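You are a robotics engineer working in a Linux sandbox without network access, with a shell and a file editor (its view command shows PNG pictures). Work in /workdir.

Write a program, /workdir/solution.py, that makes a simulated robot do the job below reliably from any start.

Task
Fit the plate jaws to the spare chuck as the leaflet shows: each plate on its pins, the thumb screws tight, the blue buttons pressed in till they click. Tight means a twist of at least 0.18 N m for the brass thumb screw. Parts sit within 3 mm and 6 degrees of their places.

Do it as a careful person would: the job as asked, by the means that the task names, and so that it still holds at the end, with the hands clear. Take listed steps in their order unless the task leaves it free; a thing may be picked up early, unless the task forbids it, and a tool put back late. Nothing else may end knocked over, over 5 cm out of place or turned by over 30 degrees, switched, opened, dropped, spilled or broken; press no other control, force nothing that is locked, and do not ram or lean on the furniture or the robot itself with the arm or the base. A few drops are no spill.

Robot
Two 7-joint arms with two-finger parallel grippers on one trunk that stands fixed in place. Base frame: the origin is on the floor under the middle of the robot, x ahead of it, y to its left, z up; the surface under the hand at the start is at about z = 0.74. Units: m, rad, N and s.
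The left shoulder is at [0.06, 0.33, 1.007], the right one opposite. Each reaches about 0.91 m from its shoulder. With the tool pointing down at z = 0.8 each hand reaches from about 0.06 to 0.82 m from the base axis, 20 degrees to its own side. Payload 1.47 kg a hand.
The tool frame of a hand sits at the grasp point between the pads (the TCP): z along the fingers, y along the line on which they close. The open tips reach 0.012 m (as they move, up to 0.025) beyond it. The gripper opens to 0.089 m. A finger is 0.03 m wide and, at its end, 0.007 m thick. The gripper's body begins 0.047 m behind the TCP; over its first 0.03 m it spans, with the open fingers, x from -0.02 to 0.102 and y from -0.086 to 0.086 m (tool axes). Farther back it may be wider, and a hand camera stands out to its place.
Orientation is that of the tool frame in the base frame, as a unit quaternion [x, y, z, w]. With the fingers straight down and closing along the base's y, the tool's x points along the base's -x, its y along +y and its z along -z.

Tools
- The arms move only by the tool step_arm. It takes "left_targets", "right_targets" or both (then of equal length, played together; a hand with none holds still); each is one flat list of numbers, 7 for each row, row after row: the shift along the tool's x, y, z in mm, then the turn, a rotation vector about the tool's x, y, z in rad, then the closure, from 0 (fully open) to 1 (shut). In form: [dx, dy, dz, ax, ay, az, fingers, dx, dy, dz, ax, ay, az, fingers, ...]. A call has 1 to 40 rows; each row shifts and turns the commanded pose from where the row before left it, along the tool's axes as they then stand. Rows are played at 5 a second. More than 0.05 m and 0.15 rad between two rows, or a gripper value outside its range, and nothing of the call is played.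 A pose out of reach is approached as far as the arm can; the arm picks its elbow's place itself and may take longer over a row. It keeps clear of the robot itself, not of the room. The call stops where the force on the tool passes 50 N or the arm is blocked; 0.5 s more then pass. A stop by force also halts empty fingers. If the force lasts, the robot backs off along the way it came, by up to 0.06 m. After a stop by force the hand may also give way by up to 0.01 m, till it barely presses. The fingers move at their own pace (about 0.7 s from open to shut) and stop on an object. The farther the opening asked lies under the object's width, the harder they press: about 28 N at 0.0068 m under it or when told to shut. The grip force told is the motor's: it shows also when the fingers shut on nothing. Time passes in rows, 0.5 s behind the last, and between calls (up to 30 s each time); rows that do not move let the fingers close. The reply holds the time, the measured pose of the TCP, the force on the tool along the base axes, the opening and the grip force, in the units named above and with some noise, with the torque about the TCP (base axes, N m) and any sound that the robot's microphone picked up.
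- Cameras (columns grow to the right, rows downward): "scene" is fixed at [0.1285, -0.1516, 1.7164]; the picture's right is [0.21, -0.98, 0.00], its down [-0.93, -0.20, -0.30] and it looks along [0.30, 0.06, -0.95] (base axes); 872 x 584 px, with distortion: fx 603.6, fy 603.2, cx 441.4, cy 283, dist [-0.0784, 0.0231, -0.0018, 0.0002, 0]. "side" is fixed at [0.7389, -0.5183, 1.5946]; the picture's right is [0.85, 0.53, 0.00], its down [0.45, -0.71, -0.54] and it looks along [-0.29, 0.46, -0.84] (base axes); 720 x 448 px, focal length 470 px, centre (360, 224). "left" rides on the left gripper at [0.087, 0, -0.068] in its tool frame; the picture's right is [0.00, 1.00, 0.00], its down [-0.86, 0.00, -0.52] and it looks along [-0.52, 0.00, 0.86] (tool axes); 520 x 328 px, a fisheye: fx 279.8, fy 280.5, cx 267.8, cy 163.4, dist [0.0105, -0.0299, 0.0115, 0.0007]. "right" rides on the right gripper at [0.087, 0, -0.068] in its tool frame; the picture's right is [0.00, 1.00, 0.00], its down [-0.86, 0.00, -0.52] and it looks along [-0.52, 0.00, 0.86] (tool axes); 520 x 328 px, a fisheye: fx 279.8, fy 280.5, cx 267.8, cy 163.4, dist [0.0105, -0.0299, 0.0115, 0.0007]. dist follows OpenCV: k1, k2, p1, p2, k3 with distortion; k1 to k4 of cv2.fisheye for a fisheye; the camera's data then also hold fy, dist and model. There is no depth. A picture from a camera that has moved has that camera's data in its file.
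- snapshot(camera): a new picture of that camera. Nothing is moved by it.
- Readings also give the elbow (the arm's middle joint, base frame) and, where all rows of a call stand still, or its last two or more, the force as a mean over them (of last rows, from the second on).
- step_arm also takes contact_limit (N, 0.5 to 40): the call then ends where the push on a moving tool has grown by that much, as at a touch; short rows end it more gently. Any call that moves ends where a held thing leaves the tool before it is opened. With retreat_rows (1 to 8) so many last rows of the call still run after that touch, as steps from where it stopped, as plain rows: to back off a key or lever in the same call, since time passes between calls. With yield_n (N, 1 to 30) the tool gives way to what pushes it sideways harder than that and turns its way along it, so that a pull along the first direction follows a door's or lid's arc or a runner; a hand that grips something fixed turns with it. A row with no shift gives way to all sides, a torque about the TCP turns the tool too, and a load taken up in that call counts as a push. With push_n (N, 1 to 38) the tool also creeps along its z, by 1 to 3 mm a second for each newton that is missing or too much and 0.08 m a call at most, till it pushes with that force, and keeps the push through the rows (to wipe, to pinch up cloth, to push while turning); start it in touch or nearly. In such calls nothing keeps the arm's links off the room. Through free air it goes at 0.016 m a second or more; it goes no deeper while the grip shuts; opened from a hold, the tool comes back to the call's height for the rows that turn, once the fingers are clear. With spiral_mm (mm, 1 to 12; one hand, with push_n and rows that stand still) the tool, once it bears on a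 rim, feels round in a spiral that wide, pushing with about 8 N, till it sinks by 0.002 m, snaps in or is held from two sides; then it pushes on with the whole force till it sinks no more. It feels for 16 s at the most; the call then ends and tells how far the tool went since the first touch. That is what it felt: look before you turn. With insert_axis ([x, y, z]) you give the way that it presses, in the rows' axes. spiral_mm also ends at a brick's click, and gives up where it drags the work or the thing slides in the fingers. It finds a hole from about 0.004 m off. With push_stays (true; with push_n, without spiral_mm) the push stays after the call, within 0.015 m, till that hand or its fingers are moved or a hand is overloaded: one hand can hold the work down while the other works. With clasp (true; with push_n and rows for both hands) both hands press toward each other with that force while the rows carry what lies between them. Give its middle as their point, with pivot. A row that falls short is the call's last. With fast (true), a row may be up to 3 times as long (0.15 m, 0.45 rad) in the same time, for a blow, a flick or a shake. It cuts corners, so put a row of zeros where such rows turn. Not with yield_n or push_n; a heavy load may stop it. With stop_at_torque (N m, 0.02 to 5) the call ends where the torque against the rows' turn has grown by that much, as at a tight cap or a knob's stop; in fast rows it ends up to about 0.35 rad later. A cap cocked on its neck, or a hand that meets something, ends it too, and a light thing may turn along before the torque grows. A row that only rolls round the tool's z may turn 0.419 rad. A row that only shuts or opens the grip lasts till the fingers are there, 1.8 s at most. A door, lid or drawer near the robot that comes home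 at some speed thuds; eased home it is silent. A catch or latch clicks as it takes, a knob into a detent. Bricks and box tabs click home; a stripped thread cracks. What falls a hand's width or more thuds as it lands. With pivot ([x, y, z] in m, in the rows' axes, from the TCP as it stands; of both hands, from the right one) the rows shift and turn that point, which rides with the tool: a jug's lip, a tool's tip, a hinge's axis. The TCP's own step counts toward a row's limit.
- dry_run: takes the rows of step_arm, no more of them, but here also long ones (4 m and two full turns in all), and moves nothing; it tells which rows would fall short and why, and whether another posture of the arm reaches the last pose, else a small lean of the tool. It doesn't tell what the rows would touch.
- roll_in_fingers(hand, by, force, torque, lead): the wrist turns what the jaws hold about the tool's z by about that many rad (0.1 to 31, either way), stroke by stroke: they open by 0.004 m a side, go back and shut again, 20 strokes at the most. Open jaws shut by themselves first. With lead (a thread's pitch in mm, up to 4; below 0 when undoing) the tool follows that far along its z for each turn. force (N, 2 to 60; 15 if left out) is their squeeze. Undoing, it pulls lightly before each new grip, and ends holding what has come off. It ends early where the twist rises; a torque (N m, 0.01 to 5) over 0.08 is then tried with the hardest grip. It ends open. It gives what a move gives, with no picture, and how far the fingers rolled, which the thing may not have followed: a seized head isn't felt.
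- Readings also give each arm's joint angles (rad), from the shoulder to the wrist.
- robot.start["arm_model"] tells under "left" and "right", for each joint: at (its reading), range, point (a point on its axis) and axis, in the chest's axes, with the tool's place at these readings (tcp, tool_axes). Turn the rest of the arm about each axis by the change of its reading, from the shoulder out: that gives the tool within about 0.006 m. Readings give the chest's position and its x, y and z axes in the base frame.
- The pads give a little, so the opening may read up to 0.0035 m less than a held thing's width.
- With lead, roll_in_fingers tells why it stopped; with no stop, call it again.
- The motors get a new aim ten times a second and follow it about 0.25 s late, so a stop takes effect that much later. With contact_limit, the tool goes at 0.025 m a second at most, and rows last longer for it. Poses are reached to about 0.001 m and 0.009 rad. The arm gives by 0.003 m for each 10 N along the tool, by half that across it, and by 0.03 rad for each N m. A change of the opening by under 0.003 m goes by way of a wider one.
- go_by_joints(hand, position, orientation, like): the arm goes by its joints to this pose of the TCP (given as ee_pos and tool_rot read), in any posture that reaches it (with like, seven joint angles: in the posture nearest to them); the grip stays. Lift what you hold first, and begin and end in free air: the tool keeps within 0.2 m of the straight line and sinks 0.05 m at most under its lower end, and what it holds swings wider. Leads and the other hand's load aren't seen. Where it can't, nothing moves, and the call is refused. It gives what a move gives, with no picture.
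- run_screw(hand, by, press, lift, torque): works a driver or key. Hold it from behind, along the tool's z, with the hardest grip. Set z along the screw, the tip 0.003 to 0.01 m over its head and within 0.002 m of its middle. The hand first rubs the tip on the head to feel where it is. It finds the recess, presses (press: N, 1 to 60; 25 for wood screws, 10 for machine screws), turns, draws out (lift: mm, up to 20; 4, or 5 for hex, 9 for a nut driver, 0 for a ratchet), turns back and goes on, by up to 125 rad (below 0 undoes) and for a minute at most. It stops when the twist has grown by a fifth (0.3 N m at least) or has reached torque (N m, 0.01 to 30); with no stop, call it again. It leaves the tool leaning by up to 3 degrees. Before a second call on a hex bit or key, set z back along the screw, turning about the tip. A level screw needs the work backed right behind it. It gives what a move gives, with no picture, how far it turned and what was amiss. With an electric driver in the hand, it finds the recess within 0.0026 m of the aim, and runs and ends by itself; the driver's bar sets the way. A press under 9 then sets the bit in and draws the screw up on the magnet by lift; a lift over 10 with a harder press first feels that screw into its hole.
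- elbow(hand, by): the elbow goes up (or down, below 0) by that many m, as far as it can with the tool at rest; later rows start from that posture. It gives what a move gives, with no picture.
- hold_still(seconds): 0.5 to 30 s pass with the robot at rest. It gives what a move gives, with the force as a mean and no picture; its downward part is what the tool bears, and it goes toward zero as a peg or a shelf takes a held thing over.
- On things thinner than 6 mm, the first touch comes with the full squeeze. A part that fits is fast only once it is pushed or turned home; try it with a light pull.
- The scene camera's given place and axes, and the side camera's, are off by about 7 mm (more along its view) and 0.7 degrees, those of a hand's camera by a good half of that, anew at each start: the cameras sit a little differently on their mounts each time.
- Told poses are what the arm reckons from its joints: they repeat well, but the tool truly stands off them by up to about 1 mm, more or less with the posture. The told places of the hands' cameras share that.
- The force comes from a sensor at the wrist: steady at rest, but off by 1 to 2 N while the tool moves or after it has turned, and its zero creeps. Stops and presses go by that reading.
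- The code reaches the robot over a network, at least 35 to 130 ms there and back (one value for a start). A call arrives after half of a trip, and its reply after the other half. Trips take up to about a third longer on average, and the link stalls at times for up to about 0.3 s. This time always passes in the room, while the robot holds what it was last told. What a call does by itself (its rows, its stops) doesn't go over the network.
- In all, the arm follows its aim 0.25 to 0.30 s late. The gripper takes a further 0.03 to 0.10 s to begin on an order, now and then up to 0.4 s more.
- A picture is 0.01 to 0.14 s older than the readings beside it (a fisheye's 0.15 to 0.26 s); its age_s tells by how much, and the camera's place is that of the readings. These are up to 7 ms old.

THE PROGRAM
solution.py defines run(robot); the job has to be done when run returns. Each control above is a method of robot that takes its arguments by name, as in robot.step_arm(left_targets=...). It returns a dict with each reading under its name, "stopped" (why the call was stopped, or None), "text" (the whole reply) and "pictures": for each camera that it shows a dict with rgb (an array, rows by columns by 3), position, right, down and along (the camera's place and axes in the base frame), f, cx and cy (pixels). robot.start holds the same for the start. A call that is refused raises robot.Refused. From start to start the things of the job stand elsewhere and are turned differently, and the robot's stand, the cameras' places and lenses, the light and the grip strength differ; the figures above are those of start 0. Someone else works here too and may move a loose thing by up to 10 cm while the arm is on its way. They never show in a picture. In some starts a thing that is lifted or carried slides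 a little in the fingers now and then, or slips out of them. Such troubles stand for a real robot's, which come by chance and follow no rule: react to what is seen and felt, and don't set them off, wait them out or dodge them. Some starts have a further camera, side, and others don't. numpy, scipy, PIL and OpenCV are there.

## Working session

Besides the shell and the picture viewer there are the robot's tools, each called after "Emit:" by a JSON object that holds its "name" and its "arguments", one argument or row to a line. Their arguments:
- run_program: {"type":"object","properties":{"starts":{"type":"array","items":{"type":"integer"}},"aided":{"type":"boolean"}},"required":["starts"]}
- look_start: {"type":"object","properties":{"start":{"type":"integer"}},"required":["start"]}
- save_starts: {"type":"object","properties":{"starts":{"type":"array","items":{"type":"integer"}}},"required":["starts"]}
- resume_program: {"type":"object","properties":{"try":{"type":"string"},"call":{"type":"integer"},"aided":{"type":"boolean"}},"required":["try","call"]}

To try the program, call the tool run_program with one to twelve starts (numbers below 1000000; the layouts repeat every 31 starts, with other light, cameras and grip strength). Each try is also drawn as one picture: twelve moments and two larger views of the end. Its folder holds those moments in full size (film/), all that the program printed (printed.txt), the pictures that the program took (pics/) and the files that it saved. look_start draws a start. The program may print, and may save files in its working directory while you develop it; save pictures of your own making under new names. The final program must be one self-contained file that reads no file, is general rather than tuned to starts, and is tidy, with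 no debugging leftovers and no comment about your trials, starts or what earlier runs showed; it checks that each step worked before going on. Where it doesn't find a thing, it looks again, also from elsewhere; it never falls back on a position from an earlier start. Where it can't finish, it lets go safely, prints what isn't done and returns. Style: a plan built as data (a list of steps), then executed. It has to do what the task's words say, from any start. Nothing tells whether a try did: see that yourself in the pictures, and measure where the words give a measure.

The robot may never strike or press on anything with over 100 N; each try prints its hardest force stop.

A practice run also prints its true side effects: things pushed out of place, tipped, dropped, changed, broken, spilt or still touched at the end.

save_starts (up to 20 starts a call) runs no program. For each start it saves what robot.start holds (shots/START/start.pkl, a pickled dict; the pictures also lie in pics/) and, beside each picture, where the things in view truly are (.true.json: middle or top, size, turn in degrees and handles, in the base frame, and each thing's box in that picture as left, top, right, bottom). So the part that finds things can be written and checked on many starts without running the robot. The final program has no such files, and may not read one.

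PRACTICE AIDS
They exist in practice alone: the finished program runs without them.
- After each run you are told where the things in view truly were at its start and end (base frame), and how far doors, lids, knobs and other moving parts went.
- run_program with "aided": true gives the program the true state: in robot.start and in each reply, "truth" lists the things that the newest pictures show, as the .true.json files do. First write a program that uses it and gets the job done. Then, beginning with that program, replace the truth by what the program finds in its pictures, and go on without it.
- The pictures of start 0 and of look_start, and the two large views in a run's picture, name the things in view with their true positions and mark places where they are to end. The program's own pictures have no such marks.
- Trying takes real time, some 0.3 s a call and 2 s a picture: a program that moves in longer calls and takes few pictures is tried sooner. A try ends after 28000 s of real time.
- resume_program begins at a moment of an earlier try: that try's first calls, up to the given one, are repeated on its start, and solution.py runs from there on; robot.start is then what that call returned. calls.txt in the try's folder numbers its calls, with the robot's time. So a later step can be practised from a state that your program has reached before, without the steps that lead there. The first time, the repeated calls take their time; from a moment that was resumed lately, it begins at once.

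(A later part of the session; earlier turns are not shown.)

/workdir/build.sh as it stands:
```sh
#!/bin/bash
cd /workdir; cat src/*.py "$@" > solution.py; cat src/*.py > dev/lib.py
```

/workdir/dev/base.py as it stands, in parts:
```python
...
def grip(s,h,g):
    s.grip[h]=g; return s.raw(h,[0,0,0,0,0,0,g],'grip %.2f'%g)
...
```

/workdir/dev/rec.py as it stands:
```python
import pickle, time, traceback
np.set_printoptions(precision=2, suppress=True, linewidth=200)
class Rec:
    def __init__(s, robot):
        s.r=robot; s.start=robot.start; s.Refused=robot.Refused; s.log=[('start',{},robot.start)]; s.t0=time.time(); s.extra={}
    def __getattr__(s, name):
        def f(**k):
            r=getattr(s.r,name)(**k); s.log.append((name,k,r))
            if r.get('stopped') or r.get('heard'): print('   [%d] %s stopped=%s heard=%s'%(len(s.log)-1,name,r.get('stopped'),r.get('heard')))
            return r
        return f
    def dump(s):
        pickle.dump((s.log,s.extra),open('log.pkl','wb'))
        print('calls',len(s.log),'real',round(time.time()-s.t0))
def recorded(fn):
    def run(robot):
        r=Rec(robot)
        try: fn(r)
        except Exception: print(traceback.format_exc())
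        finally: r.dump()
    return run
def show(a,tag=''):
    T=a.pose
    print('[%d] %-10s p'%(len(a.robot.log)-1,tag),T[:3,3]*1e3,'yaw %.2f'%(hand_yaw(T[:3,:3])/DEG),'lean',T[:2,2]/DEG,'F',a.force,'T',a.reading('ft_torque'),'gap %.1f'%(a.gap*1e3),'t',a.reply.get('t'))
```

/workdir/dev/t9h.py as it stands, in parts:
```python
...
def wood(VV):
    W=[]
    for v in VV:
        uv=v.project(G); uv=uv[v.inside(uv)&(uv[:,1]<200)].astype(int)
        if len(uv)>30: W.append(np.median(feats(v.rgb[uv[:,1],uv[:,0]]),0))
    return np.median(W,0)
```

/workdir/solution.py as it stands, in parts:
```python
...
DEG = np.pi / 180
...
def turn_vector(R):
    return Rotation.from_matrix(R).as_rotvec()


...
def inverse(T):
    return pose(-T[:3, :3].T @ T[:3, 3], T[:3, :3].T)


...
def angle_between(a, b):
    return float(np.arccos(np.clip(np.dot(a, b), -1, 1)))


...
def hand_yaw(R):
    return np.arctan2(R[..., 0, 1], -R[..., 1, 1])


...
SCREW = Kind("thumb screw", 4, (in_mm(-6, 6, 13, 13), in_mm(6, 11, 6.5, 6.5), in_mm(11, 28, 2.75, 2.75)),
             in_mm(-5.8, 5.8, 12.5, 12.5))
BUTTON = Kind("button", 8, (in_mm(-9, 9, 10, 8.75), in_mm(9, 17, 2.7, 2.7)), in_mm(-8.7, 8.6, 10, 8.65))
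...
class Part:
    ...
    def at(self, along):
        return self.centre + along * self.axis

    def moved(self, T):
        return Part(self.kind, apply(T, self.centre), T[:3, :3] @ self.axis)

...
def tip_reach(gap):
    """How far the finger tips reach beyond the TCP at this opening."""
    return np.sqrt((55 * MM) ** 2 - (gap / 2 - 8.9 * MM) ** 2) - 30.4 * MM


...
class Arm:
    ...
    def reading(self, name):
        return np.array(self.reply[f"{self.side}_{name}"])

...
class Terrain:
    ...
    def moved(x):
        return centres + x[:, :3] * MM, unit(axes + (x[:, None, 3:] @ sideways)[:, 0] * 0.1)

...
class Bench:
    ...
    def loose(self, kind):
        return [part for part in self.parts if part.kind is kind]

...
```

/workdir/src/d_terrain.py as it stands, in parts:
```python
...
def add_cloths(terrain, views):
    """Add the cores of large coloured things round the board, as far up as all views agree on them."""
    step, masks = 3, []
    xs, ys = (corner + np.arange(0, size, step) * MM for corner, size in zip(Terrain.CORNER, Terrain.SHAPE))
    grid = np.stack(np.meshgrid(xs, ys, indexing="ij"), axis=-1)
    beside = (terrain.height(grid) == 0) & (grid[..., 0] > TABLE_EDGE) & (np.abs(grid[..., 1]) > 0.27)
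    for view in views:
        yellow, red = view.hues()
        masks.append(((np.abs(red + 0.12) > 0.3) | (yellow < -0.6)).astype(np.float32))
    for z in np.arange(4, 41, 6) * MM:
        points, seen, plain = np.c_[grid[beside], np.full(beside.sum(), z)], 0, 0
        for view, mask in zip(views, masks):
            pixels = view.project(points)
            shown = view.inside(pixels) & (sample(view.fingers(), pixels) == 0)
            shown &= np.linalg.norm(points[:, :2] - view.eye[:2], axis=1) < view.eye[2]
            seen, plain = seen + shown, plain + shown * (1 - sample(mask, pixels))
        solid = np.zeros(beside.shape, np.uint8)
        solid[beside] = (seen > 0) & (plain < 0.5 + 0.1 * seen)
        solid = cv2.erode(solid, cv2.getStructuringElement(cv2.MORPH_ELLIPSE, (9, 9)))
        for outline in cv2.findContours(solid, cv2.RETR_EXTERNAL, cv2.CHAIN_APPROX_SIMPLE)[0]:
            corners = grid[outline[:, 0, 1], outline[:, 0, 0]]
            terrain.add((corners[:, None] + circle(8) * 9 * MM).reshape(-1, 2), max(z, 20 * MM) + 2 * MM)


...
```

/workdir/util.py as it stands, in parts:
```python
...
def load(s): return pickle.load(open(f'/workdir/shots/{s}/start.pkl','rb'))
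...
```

```bash
cd /workdir; cat dev/t17.py; cat dev/data.py; cat util.py; cat dev/draw.py; cat dev/pics.py
```

```text
from data import *
import time
def world(run):
    f='/workdir/dev/cache/w_%s.pkl'%run
    right,close,left,T,arms=cached(run)
    if not os.path.exists(f):
        ground=kit_terrain(); t=time.time(); add_cloths(ground,right+left); t1=time.time(); add_leaflet(ground,right+left); t2=time.time()
        places=places_over(ground,(-0.2,-0.42),(0.3,0.3))
        parts=[p for kind in (SCREW,BUTTON) for p in find_parts(right,kind,ground,places)]
        plates=[p for p in find_plates(right+left,ground) if p[2,3]<0.04]
        print('cloth %.1f leaflet %.1f'%(t1-t,t2-t1),len(parts),len(plates))
        pickle.dump((ground.heights,parts,plates),open(f,'wb'))
    h,parts,plates=pickle.load(open(f,'rb'))
    for a in arms.values(): a.postures={}; a.failed=[]
    for p in parts: p.kind=SCREW if p.kind==SCREW else BUTTON
    return Terrain(h),parts,plates,arms
def terrain_of(ground,parts,plates):
    t=Terrain(ground.heights)
    for p in parts: t.add_part(p)
    for p in plates: t.add_plate(p)
    return t
def desc(m):
    hold=m.part.moved(inverse(m.grip))
    return '%s w%.0f risk %.1f bend %d x %.0f d %.1f yaw %d tilt %d roll %d -> %s lean %d'%(m.arm.side,m.width*1e3,m.risk,round(np.arctan2(hold.axis[0],hold.axis[2])/DEG),hold.centre[0]*1e3,(tip_reach(m.width)-hold.centre[2])*1e3,hand_yaw(m.grip)/DEG,np.arcsin(m.grip[2,0])/DEG,np.arcsin(m.grip[2,1])/DEG,(m.target.centre*1e3).round(),m.target.lean/DEG)+(' h %d'%(np.arctan2(m.target.axis[1],m.target.axis[0])/DEG) if m.target.lean>1 else '')
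if __name__=='__main__':
  for run in [r for r in RUNS if len(sys.argv)==1 or r.split('start')[1] in sys.argv[1:]]:
    ground,parts,plates,arms=world(run); A=[arms['right'],arms['left']]
    seats=[seat_of(j*90*DEG) for j in range(4)]
    print(run,len(parts))
    for part in parts:
        t=time.time(); kind=part.kind
        goal=standing(kind,holes_of(seats[3])[0 if kind is SCREW else 3],0.0105 if kind is SCREW else 0.008)
        r=Router(A,terrain_of(ground,[],seats),goal); m=r.move(part,goal,r.EASY)
        if m is None:
            r=Router(A,terrain_of(ground,[p for p in parts if p is not part],plates),goal); m=r.route(part,3,False); tag='PARK'
        else:
            r=Router(A,terrain_of(ground,[p for p in parts if p is not part],seats),goal); m=r.route(part); tag='    '
        if tag=='PARK' or m is None or m.risk>7 or m.arm.side=='left': print('  ',tag,kind.name[:5],(part.centre*1e3).round(),'lean %d h %d'%(part.lean/DEG,np.arctan2(part.axis[1],part.axis[0])/DEG),'|',desc(m) if m else 'NONE!!!!','%.1fs'%(time.time()-t),flush=True)
        while m is not None and m.target.centre[2]<0.08 and m.target.lean>0.1:
            t=time.time(); m=r.route(m.rest,1 if m.rest.lean<2 else 2,False); print('            then',desc(m) if m else 'NONE','%.1fs'%(time.time()-t))
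from rep import *
import lib, os
RUNS=sorted(x.split('/')[-1] for x in glob.glob('/workdir/runs/02[34]_*'))
def dataset(run):
    """views (calibrated anew), truth in the board frame"""
    log,ex=pickle.load(open('/workdir/runs/%s/log.pkl'%run,'rb'))
    arms=arms_of(log,ex); V=views_of(log,arms)
    nR,nL=ex['nR'],ex['nL']
    right=[v for i,(s,v) in V.items() if i<nR]; left=[v for i,(s,v) in V.items() if i>=nL]
    arms['right'].calibrate(right); arms['left'].calibrate(left)
    close=[v for i,(s,v) in views_of(log,arms).items() if nR<=i<nL]
    P=np.array([t['centre'] for t in ex['things'] if 'plate' in t['name']])[:4]
    c=np.r_[P.mean(0)[:2]-[0.0117,0.1912+0.0003],0.74]
    T=[dict(kind='screw' if 'screw' in t['name'] else 'button',p=np.array(t['centre'])-c,tilt=t['tilt'],yaw=t['yaw']) for t in ex['things'] if 'plate' not in t['name']]
    return right,close,left,T,arms
def cached(run):
    f='/workdir/dev/cache/%s.pkl'%run
    if not os.path.exists(f):
        d=dataset(run)
        for v in d[0]+d[1]+d[2]: v.cache={}
        for a in d[4].values(): a.reply={k:v for k,v in a.reply.items() if k!='pictures'}
        os.makedirs('/workdir/dev/cache',exist_ok=True); pickle.dump(d,open(f,'wb'))
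    return pickle.load(open(f,'rb'))
def crop(v,p,half=0.03,size=96,img=None):
    uv=v.project(p); r=half/np.linalg.norm(p-v.eye)*v.focal[0]
    if not v.inside(uv,0.3*r): return None
    M=np.array([[2*r/size,0,uv[0]-r],[0,2*r/size,uv[1]-r]])
    return cv2.warpAffine(v.rgb if img is None else img,M,(size,size),flags=cv2.INTER_CUBIC|cv2.WARP_INVERSE_MAP)
import pickle, numpy as np, cv2, json
from PIL import Image
def load(s): return pickle.load(open(f'/workdir/shots/{s}/start.pkl','rb'))
def up(im,k): return cv2.resize(im,None,fx=k,fy=k,interpolation=cv2.INTER_CUBIC)
def save(n,im): Image.fromarray(im).save('/workdir/v/'+n+'.png')
def truth(s):
    out=[]
    import glob
    for f in sorted(glob.glob(f'/workdir/shots/{s}/pics/*.true.json')):
        for t in json.load(open(f))['things']:
            if not any(o['name']==t['name'] and o['centre']==t['centre'] for o in out): out.append(t)
    return out
def grid(ims,n):
    ims=list(ims)
    while len(ims)%n: ims.append(ims[0]*0)
    return np.vstack([np.hstack(ims[i:i+n]) for i in range(0,len(ims),n)])
def rd(p): return np.array(Image.open(p).convert('RGB'))
def gridlines(im,x1,y1,res,step=0.02,org=(0,0)):
    im=im.copy(); H,W=im.shape[:2]; ov=im.copy()
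    for x in np.arange(-1,1,step):
        r=int(round((x1-x-org[0])/res))
        if 0<=r<H: cv2.line(ov,(0,r),(W,r),(255,0,0),1); cv2.putText(im,'%d'%round(x*1000),(2,r-2),0,0.4,(255,255,0),1); cv2.putText(ov,'%d'%round(x*1000),(2,r-2),0,0.4,(255,255,0),1)
        c=int(round((y1-x-org[1])/res))
        if 0<=c<W: cv2.line(ov,(c,0),(c,H),(255,0,0),1); cv2.putText(im,'%d'%round(x*1000),(c+2,10),0,0.4,(255,255,0),1);cv2.putText(ov,'%d'%round(x*1000),(c+2,10),0,0.4,(255,255,0),1)
    return cv2.addWeighted(im,0.65,ov,0.35,0)
from data import *
def overlay(v,parts,half=0.026,size=156,edges=None,img=None,at=None):
    p=parts[0].centre if at is None else at
    uv=v.project(p); r=half/np.linalg.norm(p-v.eye)*v.focal[0]
    if not v.inside(uv,0): return None
    M=np.array([[2*r/size,0,uv[0]-r],[0,2*r/size,uv[1]-r]])
    im=cv2.warpAffine(v.rgb if img is None else img,M,(size,size),flags=cv2.INTER_CUBIC|cv2.WARP_INVERSE_MAP)
    px=lambda P:((v.project(P)-uv+r)*size/(2*r)*16).astype(np.int32)
    for part,col in zip(parts,((0,255,0),(255,0,255),(0,255,255))):
        for rings in part.slices(2):
            cv2.polylines(im,[cv2.convexHull(px(rings.reshape(-1,3)))],True,col,1,cv2.LINE_AA,4)
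    if edges is not None:
        for e in edges:
            if np.allclose(e[:3],v.eye): cv2.circle(im,tuple(px(e[:3]+e[3:6]*0.2).tolist()),20,(255,0,0),-1,cv2.LINE_AA,4)
    return im
def truepart(t):
    k=SCREW if t['kind']=='screw' else BUTTON; a=-UP if t['tilt']<90 else UP
    if t['tilt']==86: a=np.array([np.sin(86*DEG),0,-np.cos(86*DEG)])
    return Part(k,t['p']-a*(k.tip+k.sections[0][0])/2,a)
import sys; sys.path[:0]=['dev','.']
from util import *
def getlog(run): return pickle.load(open(f'/workdir/runs/{run}/log.pkl','rb'))
if __name__=='__main__':
    import glob
    run=glob.glob('/workdir/runs/'+sys.argv[1]+'*')[0].split('/')[-1]
    log,extra=getlog(run)
    want=[int(x) for x in sys.argv[3:]]
    ims=[]
    for i,(n,k,r) in enumerate(log):
        if n=='snapshot' and (not want or i in want):
            im=np.array(list(r['pictures'].values())[0]['rgb']).copy()
            if im.shape[:2]!=(328,520): im=cv2.resize(im,(520,328))
            cv2.putText(im,str(i),(4,16),0,0.6,(255,255,0),2); ims.append(im)
    n=int(sys.argv[2]); g=grid(ims,n)
    if n==1 and len(ims)<=2: g=up(g,2)
    save('a',g); print(len(ims))
```

View /workdir/start0/pics/000_scene.png

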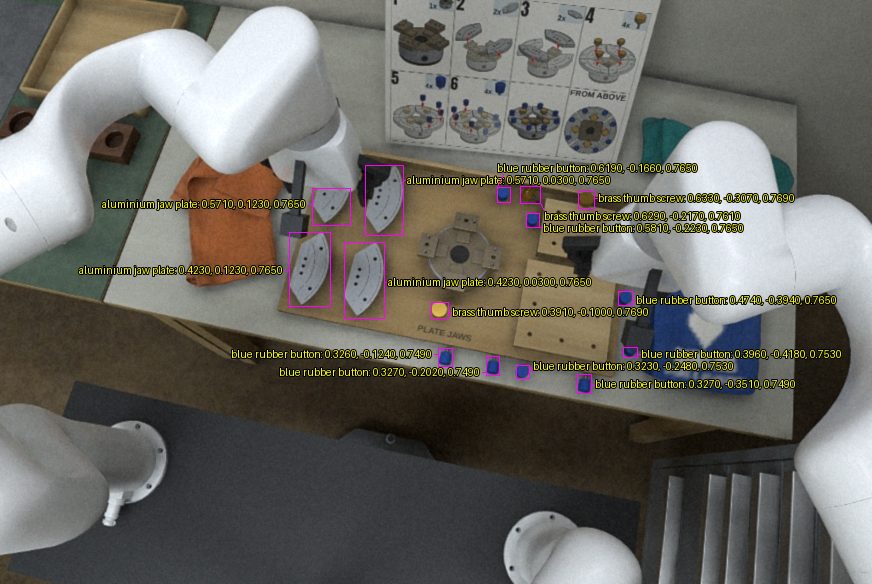

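```bash
cd /workdir && ls runs | tail -22; ls -la runs/025*; cat runs/025*/calls.txt | head -20; python - <<'E'
import pickle,glob
log,ex=pickle.load(open(glob.glob('runs/025*')[0]+'/log.pkl','rb'))
for n,k,r in log[:6]: print(n,list(k),[ (a if a!='pictures' else ('pictures',list(r[a]))) for a in r])
print(log[2][2].get('text'))
E
```

```text
018_start1
019_start1
020_start1
021_start1
022_start1
023_start0
023_start2
023_start35
023_start6
024_start103
024_start143
024_start175
024_start207
024_start242
024_start275
024_start293
024_start324
024_start363
024_start38
024_start402
024_start71
025_start1
total 8684
drwxr-xr-x  4 agent agent    4096 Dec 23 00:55 .
drwxr-xr-x 39 agent agent    4096 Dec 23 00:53 ..
-rw-r--r--  1 agent agent     883 Jan  1  1970 calls.txt
drwxr-xr-x  2 agent agent    4096 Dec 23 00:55 film
-rw-r--r--  1 agent agent 1593817 Jan  1  1970 film.png
-rw-r--r--  1 agent agent 7204043 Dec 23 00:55 log.pkl
drwxr-xr-x  2 agent agent    4096 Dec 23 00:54 pics
-rw-r--r--  1 agent agent    3808 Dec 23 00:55 printed.txt
-rw-r--r--  1 agent agent   62974 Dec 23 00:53 solution.py
1 2.1 s go_by_joints
2 5.6 s step_arm
3 5.7 s snapshot
4 7.2 s step_arm
5 7.2 s snapshot
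6 9.1 s step_arm
7 9.2 s snapshot
8 12.7 s step_arm
9 12.8 s snapshot
10 14.4 s step_arm
11 14.5 s snapshot
12 18.0 s step_arm
13 18.1 s snapshot
14 22.3 s step_arm
15 23.3 s step_arm
16 24.8 s step_arm
17 25.8 s step_arm
18 26.9 s step_arm
19 28.3 s step_arm
20 29.4 s step_arm
start [] ['stopped', 'text', 't', 'left_ee_pos', 'left_tool_rot', 'left_ft_force', 'left_ft_torque', 'left_finger_gap', 'left_gripper_force', 'left_joint angles', 'left_elbow', 'right_ee_pos', 'right_tool_rot', 'right_ft_force', 'right_ft_torque', 'right_finger_gap', 'right_gripper_force', 'right_joint angles', 'right_elbow', 'chest position', 'chest axes', ('pictures', ['scene', 'right', 'left', 'side']), 'arm_model']
go_by_joints ['hand', 'position', 'like', 'orientation'] ['stopped', 'text', 't', 'left_ee_pos', 'left_tool_rot', 'left_ft_force', 'left_ft_torque', 'left_finger_gap', 'left_gripper_force', 'left_joint angles', 'left_elbow', 'right_ee_pos', 'right_tool_rot', 'right_ft_force', 'right_ft_torque', 'right_finger_gap', 'right_gripper_force', 'right_joint angles', 'right_elbow', 'chest position', 'chest axes', ('pictures', [])]
step_arm ['right_targets'] ['stopped', 'text', 't', 'left_ee_pos', 'left_tool_rot', 'left_ft_force', 'left_ft_torque', 'left_finger_gap', 'left_gripper_force', 'left_joint angles', 'left_elbow', 'right_ee_pos', 'right_tool_rot', 'right_ft_force', 'right_ft_torque', 'right_finger_gap', 'right_gripper_force', 'right_joint angles', 'right_elbow', "right joints allow a turn about the tool's z of", 'chest position', 'chest axes', ('pictures', [])]
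snapshot ['camera'] ['stopped', 'text', 'taken', ('pictures', ['right'])]
step_arm ['right_targets'] ['stopped', 'text', 't', 'left_ee_pos', 'left_tool_rot', 'left_ft_force', 'left_ft_torque', 'left_finger_gap', 'left_gripper_force', 'left_joint angles', 'left_elbow', 'right_ee_pos', 'right_tool_rot', 'right_ft_force', 'right_ft_torque', 'right_finger_gap', 'right_gripper_force', 'right_joint angles', 'right_elbow', "right joints allow a turn about the tool's z of", 'chest position', 'chest axes', ('pictures', [])]
snapshot ['camera'] ['stopped', 'text', 'taken', ('pictures', ['right'])]
t: 5.6
left_ee_pos: [0.3499, 0.4002, 0.9996]
left_tool_rot: [0.708, -0.707, 0.001, 0.001]
left_ft_force: [-0.6, -0.1, 0.1]
left_ft_torque: [-0.03, -0.04, 0.04]
left_finger_gap: 0.0888
left_gripper_force: 0.0
left_joint angles: [-0.204, -0.621, -0.028, 2.498, -0.016, 1.265, -1.792]
left_elbow: [-0.0652, 0.3051, 1.276]
right_ee_pos: [0.4539, -0.2136, 0.9347]
right_tool_rot: [0.691, 0.69, 0.153, -0.153]
right_ft_force: [-0.3, 0.7, 0.1]
right_ft_torque: [-0.01, -0.03, -0.03]
right_finger_gap: 0.0888
right_gripper_force: 0.1
right_joint angles: [1.141, -0.361, -1.0, 2.407, 0.168, 0.869, -1.511]
right_elbow: [0.0681, -0.418, 1.291]
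right joints allow a turn about the tool's z of: [4.712, -2.443]
chest position: [0.0001, -0.0, 1.007]
chest axes: [[1.0, 0.0, 0.0], [0.0, 1.0, 0.0], [0.0, 0.0, 1.0]]
```

```bash
cd /workdir && ls runs/025*/pics runs/025*/film; df -h . | tail -1; du -sh runs; python - <<'E'
import pickle,glob,numpy as np
from PIL import Image
d=glob.glob('runs/025*')[0]
log,ex=pickle.load(open(d+'/log.pkl','rb'))
print([i for i,(n,k,r) in enumerate(log) if n=='snapshot'])
import os
f=sorted(glob.glob(d+'/pics/*right.png'))
a=log[3][2]['pictures']['right']['rgb']
for x in f[:3]: print(x,np.abs(np.array(Image.open(x).convert('RGB')).astype(int)-a).max())
E
```

```text
runs/025_start1/film:
00_0s.png
01_6s.png
02_13s.png
03_23s.png
04_28s.png
05_34s.png
06_41s.png
07_46s.png
08_51s.png
09_67s.png
10_72s.png
11_74s.png

runs/025_start1/pics:
000_left.json
000_left.png
000_right.json
000_right.png
000_scene.json
000_scene.png
000_side.json
000_side.png
004_right.json
004_right.png
006_right.json
006_right.png
008_right.json
008_right.png
011_right.json
011_right.png
013_right.json
013_right.png
016_right.json
016_right.png
044_right.json
044_right.png
/dev/vda        252G  2.8G   79G   4% /
708M	runs
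[3, 5, 7, 9, 11, 13, 35]
runs/025_start1/pics/000_right.png 213
runs/025_start1/pics/004_right.png 0
runs/025_start1/pics/006_right.png 249
```

```bash
cd /workdir && cat > dev/full.py <<'E'


# ---- development logging
import functools
REC=None
def P(*a): print('[%d]'%(len(REC.log)-1),*a,flush=True)
def pd(p): return '%s%s lean %d h %d'%(p.kind.name[:2],(p.centre*1e3).round(1),p.lean/DEG,np.arctan2(p.axis[1],p.axis[0])/DEG)
def md(m):
    hold=m.part.moved(inverse(m.grip))
    return '%s | %s w%.0f risk %.1f bend %d x %.0f d %.1f yaw %d tilt %d roll %d -> %s'%(pd(m.part),m.arm.side,m.width*1e3,m.risk,round(np.arctan2(hold.axis[0],hold.axis[2])/DEG),hold.centre[0]*1e3,(tip_reach(m.width)-hold.centre[2])*1e3,hand_yaw(m.grip)/DEG,np.arcsin(m.grip[2,0])/DEG,np.arcsin(m.grip[2,1])/DEG,pd(m.target))
def patch(cls,name):
    def deco(f):
        old=getattr(cls,name); setattr(cls,name,lambda *a,**k:f(old,*a,**k))
    return deco
def note(kind,*a): REC.extra.setdefault('ev',[]).append((len(REC.log)-1,kind,*a))
def pp(p): return (p.kind.name,p.centre.copy(),p.axis.copy())
@patch(Arm,'look')
def _(old,arm):
    v=old(arm); note('view',arm.side,v.camera.copy(),v.tool.copy(),v.gap,v.wood.copy(),arm.board.copy()); return v
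@patch(Arm,'feel')
def _(old,arm,goal,force):
    d=old(arm,goal,force); P('    feel %.0fN left %.1f F'%(force,d*1e3),arm.force,'gap %.1f'%(arm.gap*1e3)); return d
@patch(Fitter,'carry')
def _(old,f,m):
    P('  carry',md(m),'t',m.arm.reply['t']); note('carry',pp(m.part),m.grip,m.width,pp(m.target),m.arm.side); return old(f,m)
@patch(Fitter,'take')
def _(old,f,arm,thing,grip,width,load):
    try: return old(f,arm,thing,grip,width,load)
    finally: P('    took gap %.1f force %.1f'%(arm.gap*1e3,arm.reading('gripper_force')),'q',arm.reading('joint angles'))
_refine=refine; LAST=[None]
def refine(views,part,held=False,**o):
    r=_refine(views,part,held,**o); LAST[0]=r; return r
@patch(Bench,'confirm')
def _(old,f,arm,part,*a):
    r=old(f,arm,part,*a); s,share=LAST[0]; note('confirm',pp(part),pp(s),share)
    P('    confirm','ok' if r else 'NO','share %.2f'%share,'shift',(s.centre-part.centre)*1e3,'ang %.1f'%(angle_between(s.axis,part.axis)/DEG)); return r
@patch(Fitter,'in_hand')
def _(old,f,view,held,*a):
    r=old(f,view,held,*a); s,share=LAST[0]; note('in_hand',pp(held),pp(r),share)
    P('    in hand share %.2f'%share,'shift',(r.centre-held.centre)*1e3,'ang %.1f'%(angle_between(r.axis,held.axis)/DEG),'tip',(r.at(r.kind.tip)-held.at(r.kind.tip))*1e3); return r
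@patch(Bench,'take_stock')
def _(old,f,views):
    before=list(f.parts); t=time.process_time(); old(f,views)
    P('  stock: %d views, %d plates, %d screws, %d buttons, %.1fs'%(len(views),len(f.plates),len(f.loose(SCREW)),len(f.loose(BUTTON)),time.process_time()-t))
    for p in f.parts:
        if all(np.linalg.norm(p.centre-q.centre)>0.003 for q in before): print('        new',pd(p))
    note('stock',[pp(p) for p in f.parts],list(f.plates))
    if 'ground' not in REC.extra: REC.extra['ground']=(f.ground.heights*1e3).astype(np.uint8) if f.ground.heights.max()<0.255 else f.ground.heights.astype(np.float16)
    for a in f.arms: REC.extra[a.side[0].upper()+'b']=a.board; REC.extra[a.side[0].upper()+'m']=a.mount
_fit_plate=fit_plate
def fit_plate(views,guess,*a,**k):
    r=_fit_plate(views,guess,*a,**k)
    if len(views)==1 and not STOCK[0]:
        note('plate',guess,r)
        if r is None: P('    plate None')
        else: d=inverse(guess)@r; P('    plate off',d[:3,3]*1e3,turn_vector(d[:3,:3])/DEG)
    return r
STOCK=[False]
_find_plates=find_plates
def find_plates(*a):
    STOCK[0]=True
    try: return _find_plates(*a)
    finally: STOCK[0]=False
@patch(Fitter,'twist_held')
def _(old,f,arm):
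    r=old(arm); P('    twist held %.3f'%r); return r
_run=run
def logged(robot):
    global REC
    REC=robot; _run(robot); print('sim t',[r['t'] for n,k,r in robot.log if 't' in r][-1],'cpu %.0f'%time.process_time())
run=recorded(logged)
E
sed -i 's/circle(8) \* 9 \* MM).reshape(-1, 2), max/circle(8) * 6 * MM).reshape(-1, 2), max/' src/d_terrain.py
./build.sh dev/rec.py dev/full.py && python -c "import solution" && python -m pyflakes solution.py | head
```

```text
python3.13: No module named pyflakes
```

Emit:
{"name": "run_program", "arguments": {
  "starts": [5,0,11]
}}

```text
start 5: the program ran to its end; ended at 797 s after 308 calls; force stops 0; side effects: jaw button on the floor; picture: runs/026_start5/film.png
truly, at the start (base frame, m): aluminium jaw plate middle [0.423, 0.123, 0.765], turned -90.0 degrees; aluminium jaw plate middle [0.571, 0.123, 0.765], turned -90.0 degrees; aluminium jaw plate middle [0.423, 0.03, 0.765], turned -90.0 degrees; aluminium jaw plate middle [0.571, 0.03, 0.765], turned -90.0 degrees; brass thumb screw middle [0.526, -0.212, 0.769], turned -77.0 degrees; brass thumb screw middle [0.576, -0.39, 0.769], turned 94.0 degrees; brass thumb screw middle [0.614, -0.189, 0.769], turned -93.0 degrees; brass thumb screw middle [0.507, -0.387, 0.769], turned -82.0 degrees; blue rubber button middle [0.329, -0.124, 0.753], turned 170.0 degrees; blue rubber button middle [0.333, -0.179, 0.753], turned -113.0 degrees; blue rubber button middle [0.37, -0.116, 0.765], turned 75.0 degrees; blue rubber button middle [0.61, -0.055, 0.765], turned -47.0 degrees; blue rubber button middle [0.327, -0.051, 0.753], turned 36.0 degrees; blue rubber button middle [0.578, -0.139, 0.765], turned 150.0 degrees; blue rubber button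 middle [0.623, -0.109, 0.765], turned -16.0 degrees; blue rubber button middle [0.38, -0.197, 0.765], turned 68.0 degrees
truly, at the end (base frame, m): aluminium jaw plate middle [0.512, -0.214, 0.766], turned 108.0 degrees; aluminium jaw plate middle [0.601, -0.114, 0.766], turned -168.0 degrees; aluminium jaw plate middle [0.493, -0.05, 0.817], turned 59.0 degrees; aluminium jaw plate middle [0.374, -0.114, 0.76], turned 5.0 degrees; brass thumb screw middle [0.487, -0.061, 0.822], turned -48.0 degrees; brass thumb screw middle [0.576, -0.39, 0.769], turned 94.0 degrees; brass thumb screw middle [0.614, -0.189, 0.769], turned -93.0 degrees; brass thumb screw middle [0.507, -0.387, 0.769], turned -82.0 degrees; blue rubber button middle [0.327, -0.194, 0.009], turned -126.0 degrees; blue rubber button middle [0.333, -0.179, 0.753], turned -113.0 degrees; blue rubber button middle [0.335, -0.115, 0.755], turned 92.0 degrees; blue rubber button middle [0.627, -0.056, 0.761], turned -94.0 degrees; blue rubber button middle [0.327, -0.051, 0.753], turned 36.0 degrees; blue rubber button middle [0.385, -0.355, 0.77], turned 151.0 degrees; blue rubber button middle [0.631, -0.101, 0.762], turned -64.0 degrees; blue rubber button middle [0.38, -0.197, 0.765], turned 68.0 degrees
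 53.1 93.5] lean 0 h -180
[183]     confirm ok share 0.80 shift [-0.49  0.36 -0.07] ang 3.2
[184]     feel 5N left 1.0 F [-0.1 -0.3  0.1] gap 35.6
[190]     twist held 0.300
tighten a thumb screw in the left plate: row 2 steps farther than a row can; nothing moved
[200]   stock: 3 views, 3 plates, 4 screws, 9 buttons, 1.8s
        new th[ 0.7 53.6 92.8] lean 0 h -180
[203]     confirm ok share 0.79 shift [-0.24  0.25 -0.09] ang 1.3
[204]     feel 5N left 0.6 F [ 0.2  0.2 -0. ] gap 35.6
[210]     twist held 0.302
tighten a thumb screw in the left plate: row 2 steps farther than a row can; nothing moved
[220]   stock: 3 views, 3 plates, 4 screws, 9 buttons, 1.9s
        new th[ 0.5 53.4 92.9] lean 0 h -180
[223]     confirm ok share 0.81 shift [-0.08  0.16 -0.04] ang 2.2
[224]     feel 5N left 0.8 F [ 0.2  0.1 -0. ] gap 34.7
[230]     twist held 0.310
tighten a thumb screw in the left plate: row 2 steps farther than a row can; nothing moved
[240]   stock: 3 views, 3 plates, 4 screws, 9 buttons, 1.9s
        new th[ 0.9 53.3 93.4] lean 0 h -180
[243]     confirm ok share 0.78 shift [-0.3   0.27 -0.07] ang 2.5
[244]     feel 5N left 0.7 F [-0.1 -0.2  0.1] gap 35.3
tighten a thumb screw in the left plate: the screw does not get tight
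[267]   stock: 3 views, 3 plates, 4 screws, 9 buttons, 1.9s
        new bu[-157.8   -0.6   14.4] lean 125 h -176
        new th[ 1.5 52.3 92.8] lean 0 h -180
[270]     confirm ok share 0.79 shift [-0.23  0.29 -0.06] ang 2.6
[271]     feel 5N left 1.1 F [-0.4 -0.4 -0.2] gap 34.7
[277]     twist held 0.282
tighten a thumb screw in the left plate: row 2 steps farther than a row can; nothing moved
[287]   stock: 3 views, 3 plates, 4 screws, 9 buttons, 1.9s
        new th[ 1.1 52.6 92.4] lean 0 h -180
[290]     confirm ok share 0.79 shift [ 0.32  0.45 -0.04] ang 1.3
[291]     feel 5N left 0.4 F [0.2 0.2 0.1] gap 34.7
[297]     twist held 0.292
tighten a thumb screw in the left plate: row 2 steps farther than a row can; nothing moved
Not done:
  tighten a thumb screw in the left plate
  tighten a thumb screw in the right plate
  tighten a thumb screw in the far plate
  tighten a thumb screw in the near plate
  press button 1 into the far plate
  press button 2 into the far plate
  press button 1 into the right plate
  press button 2 into the right plate
  press button 1 into the left plate
  press button 2 into the left plate
  press button 1 into the near plate
  press button 2 into the near plate
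sim t 797.1 cpu 35
calls 303 real 1278

start 0: the program ran to its end; ended at 299 s after 120 calls; force stops 0; side effects: none; picture: runs/026_start0/film.png
truly, at the start (base frame, m): aluminium jaw plate middle [0.423, 0.123, 0.765], turned -90.0 degrees; aluminium jaw plate middle [0.571, 0.123, 0.765], turned -90.0 degrees; aluminium jaw plate middle [0.423, 0.03, 0.765], turned -90.0 degrees; aluminium jaw plate middle [0.571, 0.03, 0.765], turned -90.0 degrees; brass thumb screw middle [0.633, -0.307, 0.769], turned 20.0 degrees; brass thumb screw middle [0.533, -0.419, 0.757], turned -9.0 degrees; brass thumb screw middle [0.629, -0.217, 0.761], turned 10.0 degrees; brass thumb screw middle [0.391, -0.1, 0.769], turned 16.0 degrees; blue rubber button middle [0.396, -0.418, 0.753], turned -109.0 degrees; blue rubber button middle [0.326, -0.124, 0.749], turned -88.0 degrees; blue rubber button middle [0.474, -0.394, 0.765], turned 41.0 degrees; blue rubber button middle [0.327, -0.351, 0.749], turned 83.0 degrees; blue rubber button middle [0.581, -0.223, 0.765], turned 161.0 degrees; blue rubber button middle [0.619, -0.166, 0.765], turned 134.0 degrees; blue rubber button middle [0.323, -0.248, 0.753], turned -6.0 degrees; blue rubber button middle [0.327, -0.202, 0.749], turned 87.0 degrees
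truly, at the end (base frame, m): aluminium jaw plate middle [0.423, 0.123, 0.765], turned -90.0 degrees; aluminium jaw plate middle [0.571, 0.123, 0.765], turned -90.0 degrees; aluminium jaw plate middle [0.423, 0.03, 0.765], turned -90.0 degrees; aluminium jaw plate middle [0.571, 0.03, 0.765], turned -90.0 degrees; brass thumb screw middle [0.633, -0.307, 0.769], turned 20.0 degrees; brass thumb screw middle [0.388, -0.327, 0.778], turned 97.0 degrees; brass thumb screw middle [0.629, -0.217, 0.761], turned 10.0 degrees; brass thumb screw middle [0.391, -0.1, 0.769], turned 16.0 degrees; blue rubber button middle [0.575, -0.34, 0.783], turned -23.0 degrees; blue rubber button middle [0.379, -0.275, 0.774], turned -88.0 degrees; blue rubber button middle [0.474, -0.394, 0.765], turned 41.0 degrees; blue rubber button middle [0.327, -0.351, 0.749], turned 83.0 degrees; blue rubber button middle [0.581, -0.223, 0.765], turned 161.0 degrees; blue rubber button middle [0.619, -0.166, 0.765], turned 134.0 degrees; blue rubber button middle [0.323, -0.248, 0.753], turned -6.0 degrees; blue rubber button middle [0.413, -0.36, 0.774], turned 173.0 degrees
nd buttons in the racks: the right arm was stopped: stopped in row 20 (right hand): the arm was blocked (forearm on something outside); the commanded pose is now the measured one
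[107]   carry bu[  89.9 -228.7   43.7] lean 98 h 98 | right w20 risk 17.8 bend 40 x -4 d -3.5 yaw 98 tilt 58 roll 0 -> bu[  60.4 -220.    46.1] lean 0 h -180 t 267.8
   [108] step_arm stopped=stopped in row 19 (right hand): the arm was blocked (forearm on something outside); the commanded pose is now the measured one heard=None
stand awkward screws and buttons in the racks: the right arm was stopped: stopped in row 19 (right hand): the arm was blocked (forearm on something outside); the commanded pose is now the measured one
[111]   carry bu[  89.9 -228.7   43.7] lean 98 h 98 | right w20 risk 17.8 bend 40 x -4 d -3.5 yaw 98 tilt 58 roll 0 -> bu[  60.4 -220.    46.1] lean 0 h -180 t 276.4
   [112] step_arm stopped=stopped in row 19 (right hand): the arm was blocked (forearm on something outside); the commanded pose is now the measured one heard=None
stand awkward screws and buttons in the racks: the right arm was stopped: stopped in row 19 (right hand): the arm was blocked (forearm on something outside); the commanded pose is now the measured one
[115]   carry bu[  89.9 -228.7   43.7] lean 98 h 98 | right w20 risk 17.8 bend 40 x -4 d -3.5 yaw 98 tilt 58 roll 0 -> bu[  60.4 -220.    46.1] lean 0 h -180 t 285.1
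   [116] step_arm stopped=stopped in row 19 (right hand): the arm was blocked (forearm on something outside); the commanded pose is now the measured one heard=None
stand awkward screws and buttons in the racks: the right arm was stopped: stopped in row 19 (right hand): the arm was blocked (forearm on something outside); the commanded pose is now the measured one
Not done:
  stand awkward screws and buttons in the racks
  set a plate on the pins of the left jaw
  set a plate on the pins of the right jaw
  set a plate on the pins of the far jaw
  set a plate on the pins of the near jaw
  tighten a thumb screw in the left plate
  tighten a thumb screw in the right plate
  tighten a thumb screw in the far plate
  tighten a thumb screw in the near plate
  press button 1 into the far plate
  press button 2 into the far plate
  press button 1 into the right plate
  press button 2 into the right plate
  press button 1 into the left plate
  press button 2 into the left plate
  press button 1 into the near plate
  press button 2 into the near plate
sim t 298.6 cpu 38
calls 121 real 364

start 11: the program ran to its end; ended at 223 s after 113 calls; force stops 0; side effects: none; picture: runs/026_start11/film.png
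truly, at the start (base frame, m): aluminium jaw plate middle [0.323, 0.223, 0.765], turned -90.0 degrees; aluminium jaw plate middle [0.471, 0.223, 0.765], turned -90.0 degrees; aluminium jaw plate middle [0.323, 0.13, 0.765], turned -90.0 degrees; aluminium jaw plate middle [0.471, 0.13, 0.765], turned -90.0 degrees; brass thumb screw middle [0.248, -0.172, 0.769], turned -145.0 degrees; brass thumb screw middle [0.239, -0.253, 0.757], turned -101.0 degrees; brass thumb screw middle [0.447, -0.263, 0.774], turned 123.0 degrees; brass thumb screw middle [0.293, -0.294, 0.769], turned 59.0 degrees; blue rubber button middle [0.25, 0.069, 0.765], turned 48.0 degrees; blue rubber button middle [0.536, -0.146, 0.765], turned -83.0 degrees; blue rubber button middle [0.385, -0.292, 0.765], turned 145.0 degrees; blue rubber button middle [0.236, 0.005, 0.753], turned 127.0 degrees; blue rubber button middle [0.262, -0.104, 0.765], turned 143.0 degrees; blue rubber button middle [0.519, -0.023, 0.765], turned 173.0 degrees; blue rubber button middle [0.495, -0.27, 0.765], turned 106.0 degrees; blue rubber button middle [0.337, 0.077, 0.765], turned -76.0 degrees
truly, at the end (base frame, m): aluminium jaw plate middle [0.323, 0.223, 0.765], turned -90.0 degrees; aluminium jaw plate middle [0.471, 0.223, 0.765], turned -90.0 degrees; aluminium jaw plate middle [0.323, 0.13, 0.765], turned -90.0 degrees; aluminium jaw plate middle [0.471, 0.13, 0.765], turned -90.0 degrees; brass thumb screw middle [0.248, -0.172, 0.769], turned -145.0 degrees; brass thumb screw middle [0.239, -0.253, 0.757], turned -101.0 degrees; brass thumb screw middle [0.447, -0.263, 0.774], turned 123.0 degrees; brass thumb screw middle [0.293, -0.294, 0.769], turned 59.0 degrees; blue rubber button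 middle [0.25, 0.069, 0.765], turned 48.0 degrees; blue rubber button middle [0.536, -0.146, 0.765], turned -83.0 degrees; blue rubber button middle [0.385, -0.292, 0.765], turned 145.0 degrees; blue rubber button middle [0.236, 0.005, 0.753], turned 127.0 degrees; blue rubber button middle [0.262, -0.104, 0.765], turned 143.0 degrees; blue rubber button middle [0.519, -0.023, 0.765], turned 173.0 degrees; blue rubber button middle [0.495, -0.27, 0.765], turned 106.0 degrees; blue rubber button middle [0.337, 0.077, 0.765], turned -76.0 degrees

find the plates, screws and buttons: the right arm was stopped: stopped in row 7 (right hand): the arm was blocked (forearm on something outside); the commanded pose is now the measured one
   [97] step_arm stopped=stopped in row 6 (right hand): the arm was blocked (forearm on something outside); the commanded pose is now the measured one heard=None
find the plates, screws and buttons: the right arm was stopped: stopped in row 6 (right hand): the arm was blocked (forearm on something outside); the commanded pose is now the measured one
   [101] step_arm stopped=stopped in row 6 (right hand): the arm was blocked (forearm on something outside); the commanded pose is now the measured one heard=None
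find the plates, screws and buttons: the right arm was stopped: stopped in row 6 (right hand): the arm was blocked (forearm on something outside); the commanded pose is now the measured one
   [105] step_arm stopped=stopped in row 5 (right hand): the arm was blocked (forearm on something outside); the commanded pose is now the measured one heard=None
find the plates, screws and buttons: the right arm was stopped: stopped in row 5 (right hand): the arm was blocked (forearm on something outside); the commanded pose is now the measured one
   [109] step_arm stopped=stopped in row 5 (right hand): the arm was blocked (forearm on something outside); the commanded pose is now the measured one heard=None
find the plates, screws and buttons: the right arm was stopped: stopped in row 5 (right hand): the arm was blocked (forearm on something outside); the commanded pose is now the measured one
   [113] step_arm stopped=stopped in row 7 (right hand): the arm was blocked; the commanded pose is now the measured one heard=None
Not done:
  find the plates, screws and buttons
  stand awkward screws and buttons in the racks
  set a plate on the pins of the left jaw
  set a plate on the pins of the right jaw
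  set a plate on the pins of the far jaw
  set a plate on the pins of the near jaw
  tighten a thumb screw in the left plate
  tighten a thumb screw in the right plate
  tighten a thumb screw in the far plate
  tighten a thumb screw in the near plate
  press button 1 into the far plate
  press button 2 into the far plate
  press button 1 into the right plate
  press button 2 into the right plate
  press button 1 into the left plate
  press button 2 into the left plate
  press button 1 into the near plate
  press button 2 into the near plate
sim t 223.4 cpu 42
calls 114 real 307
```

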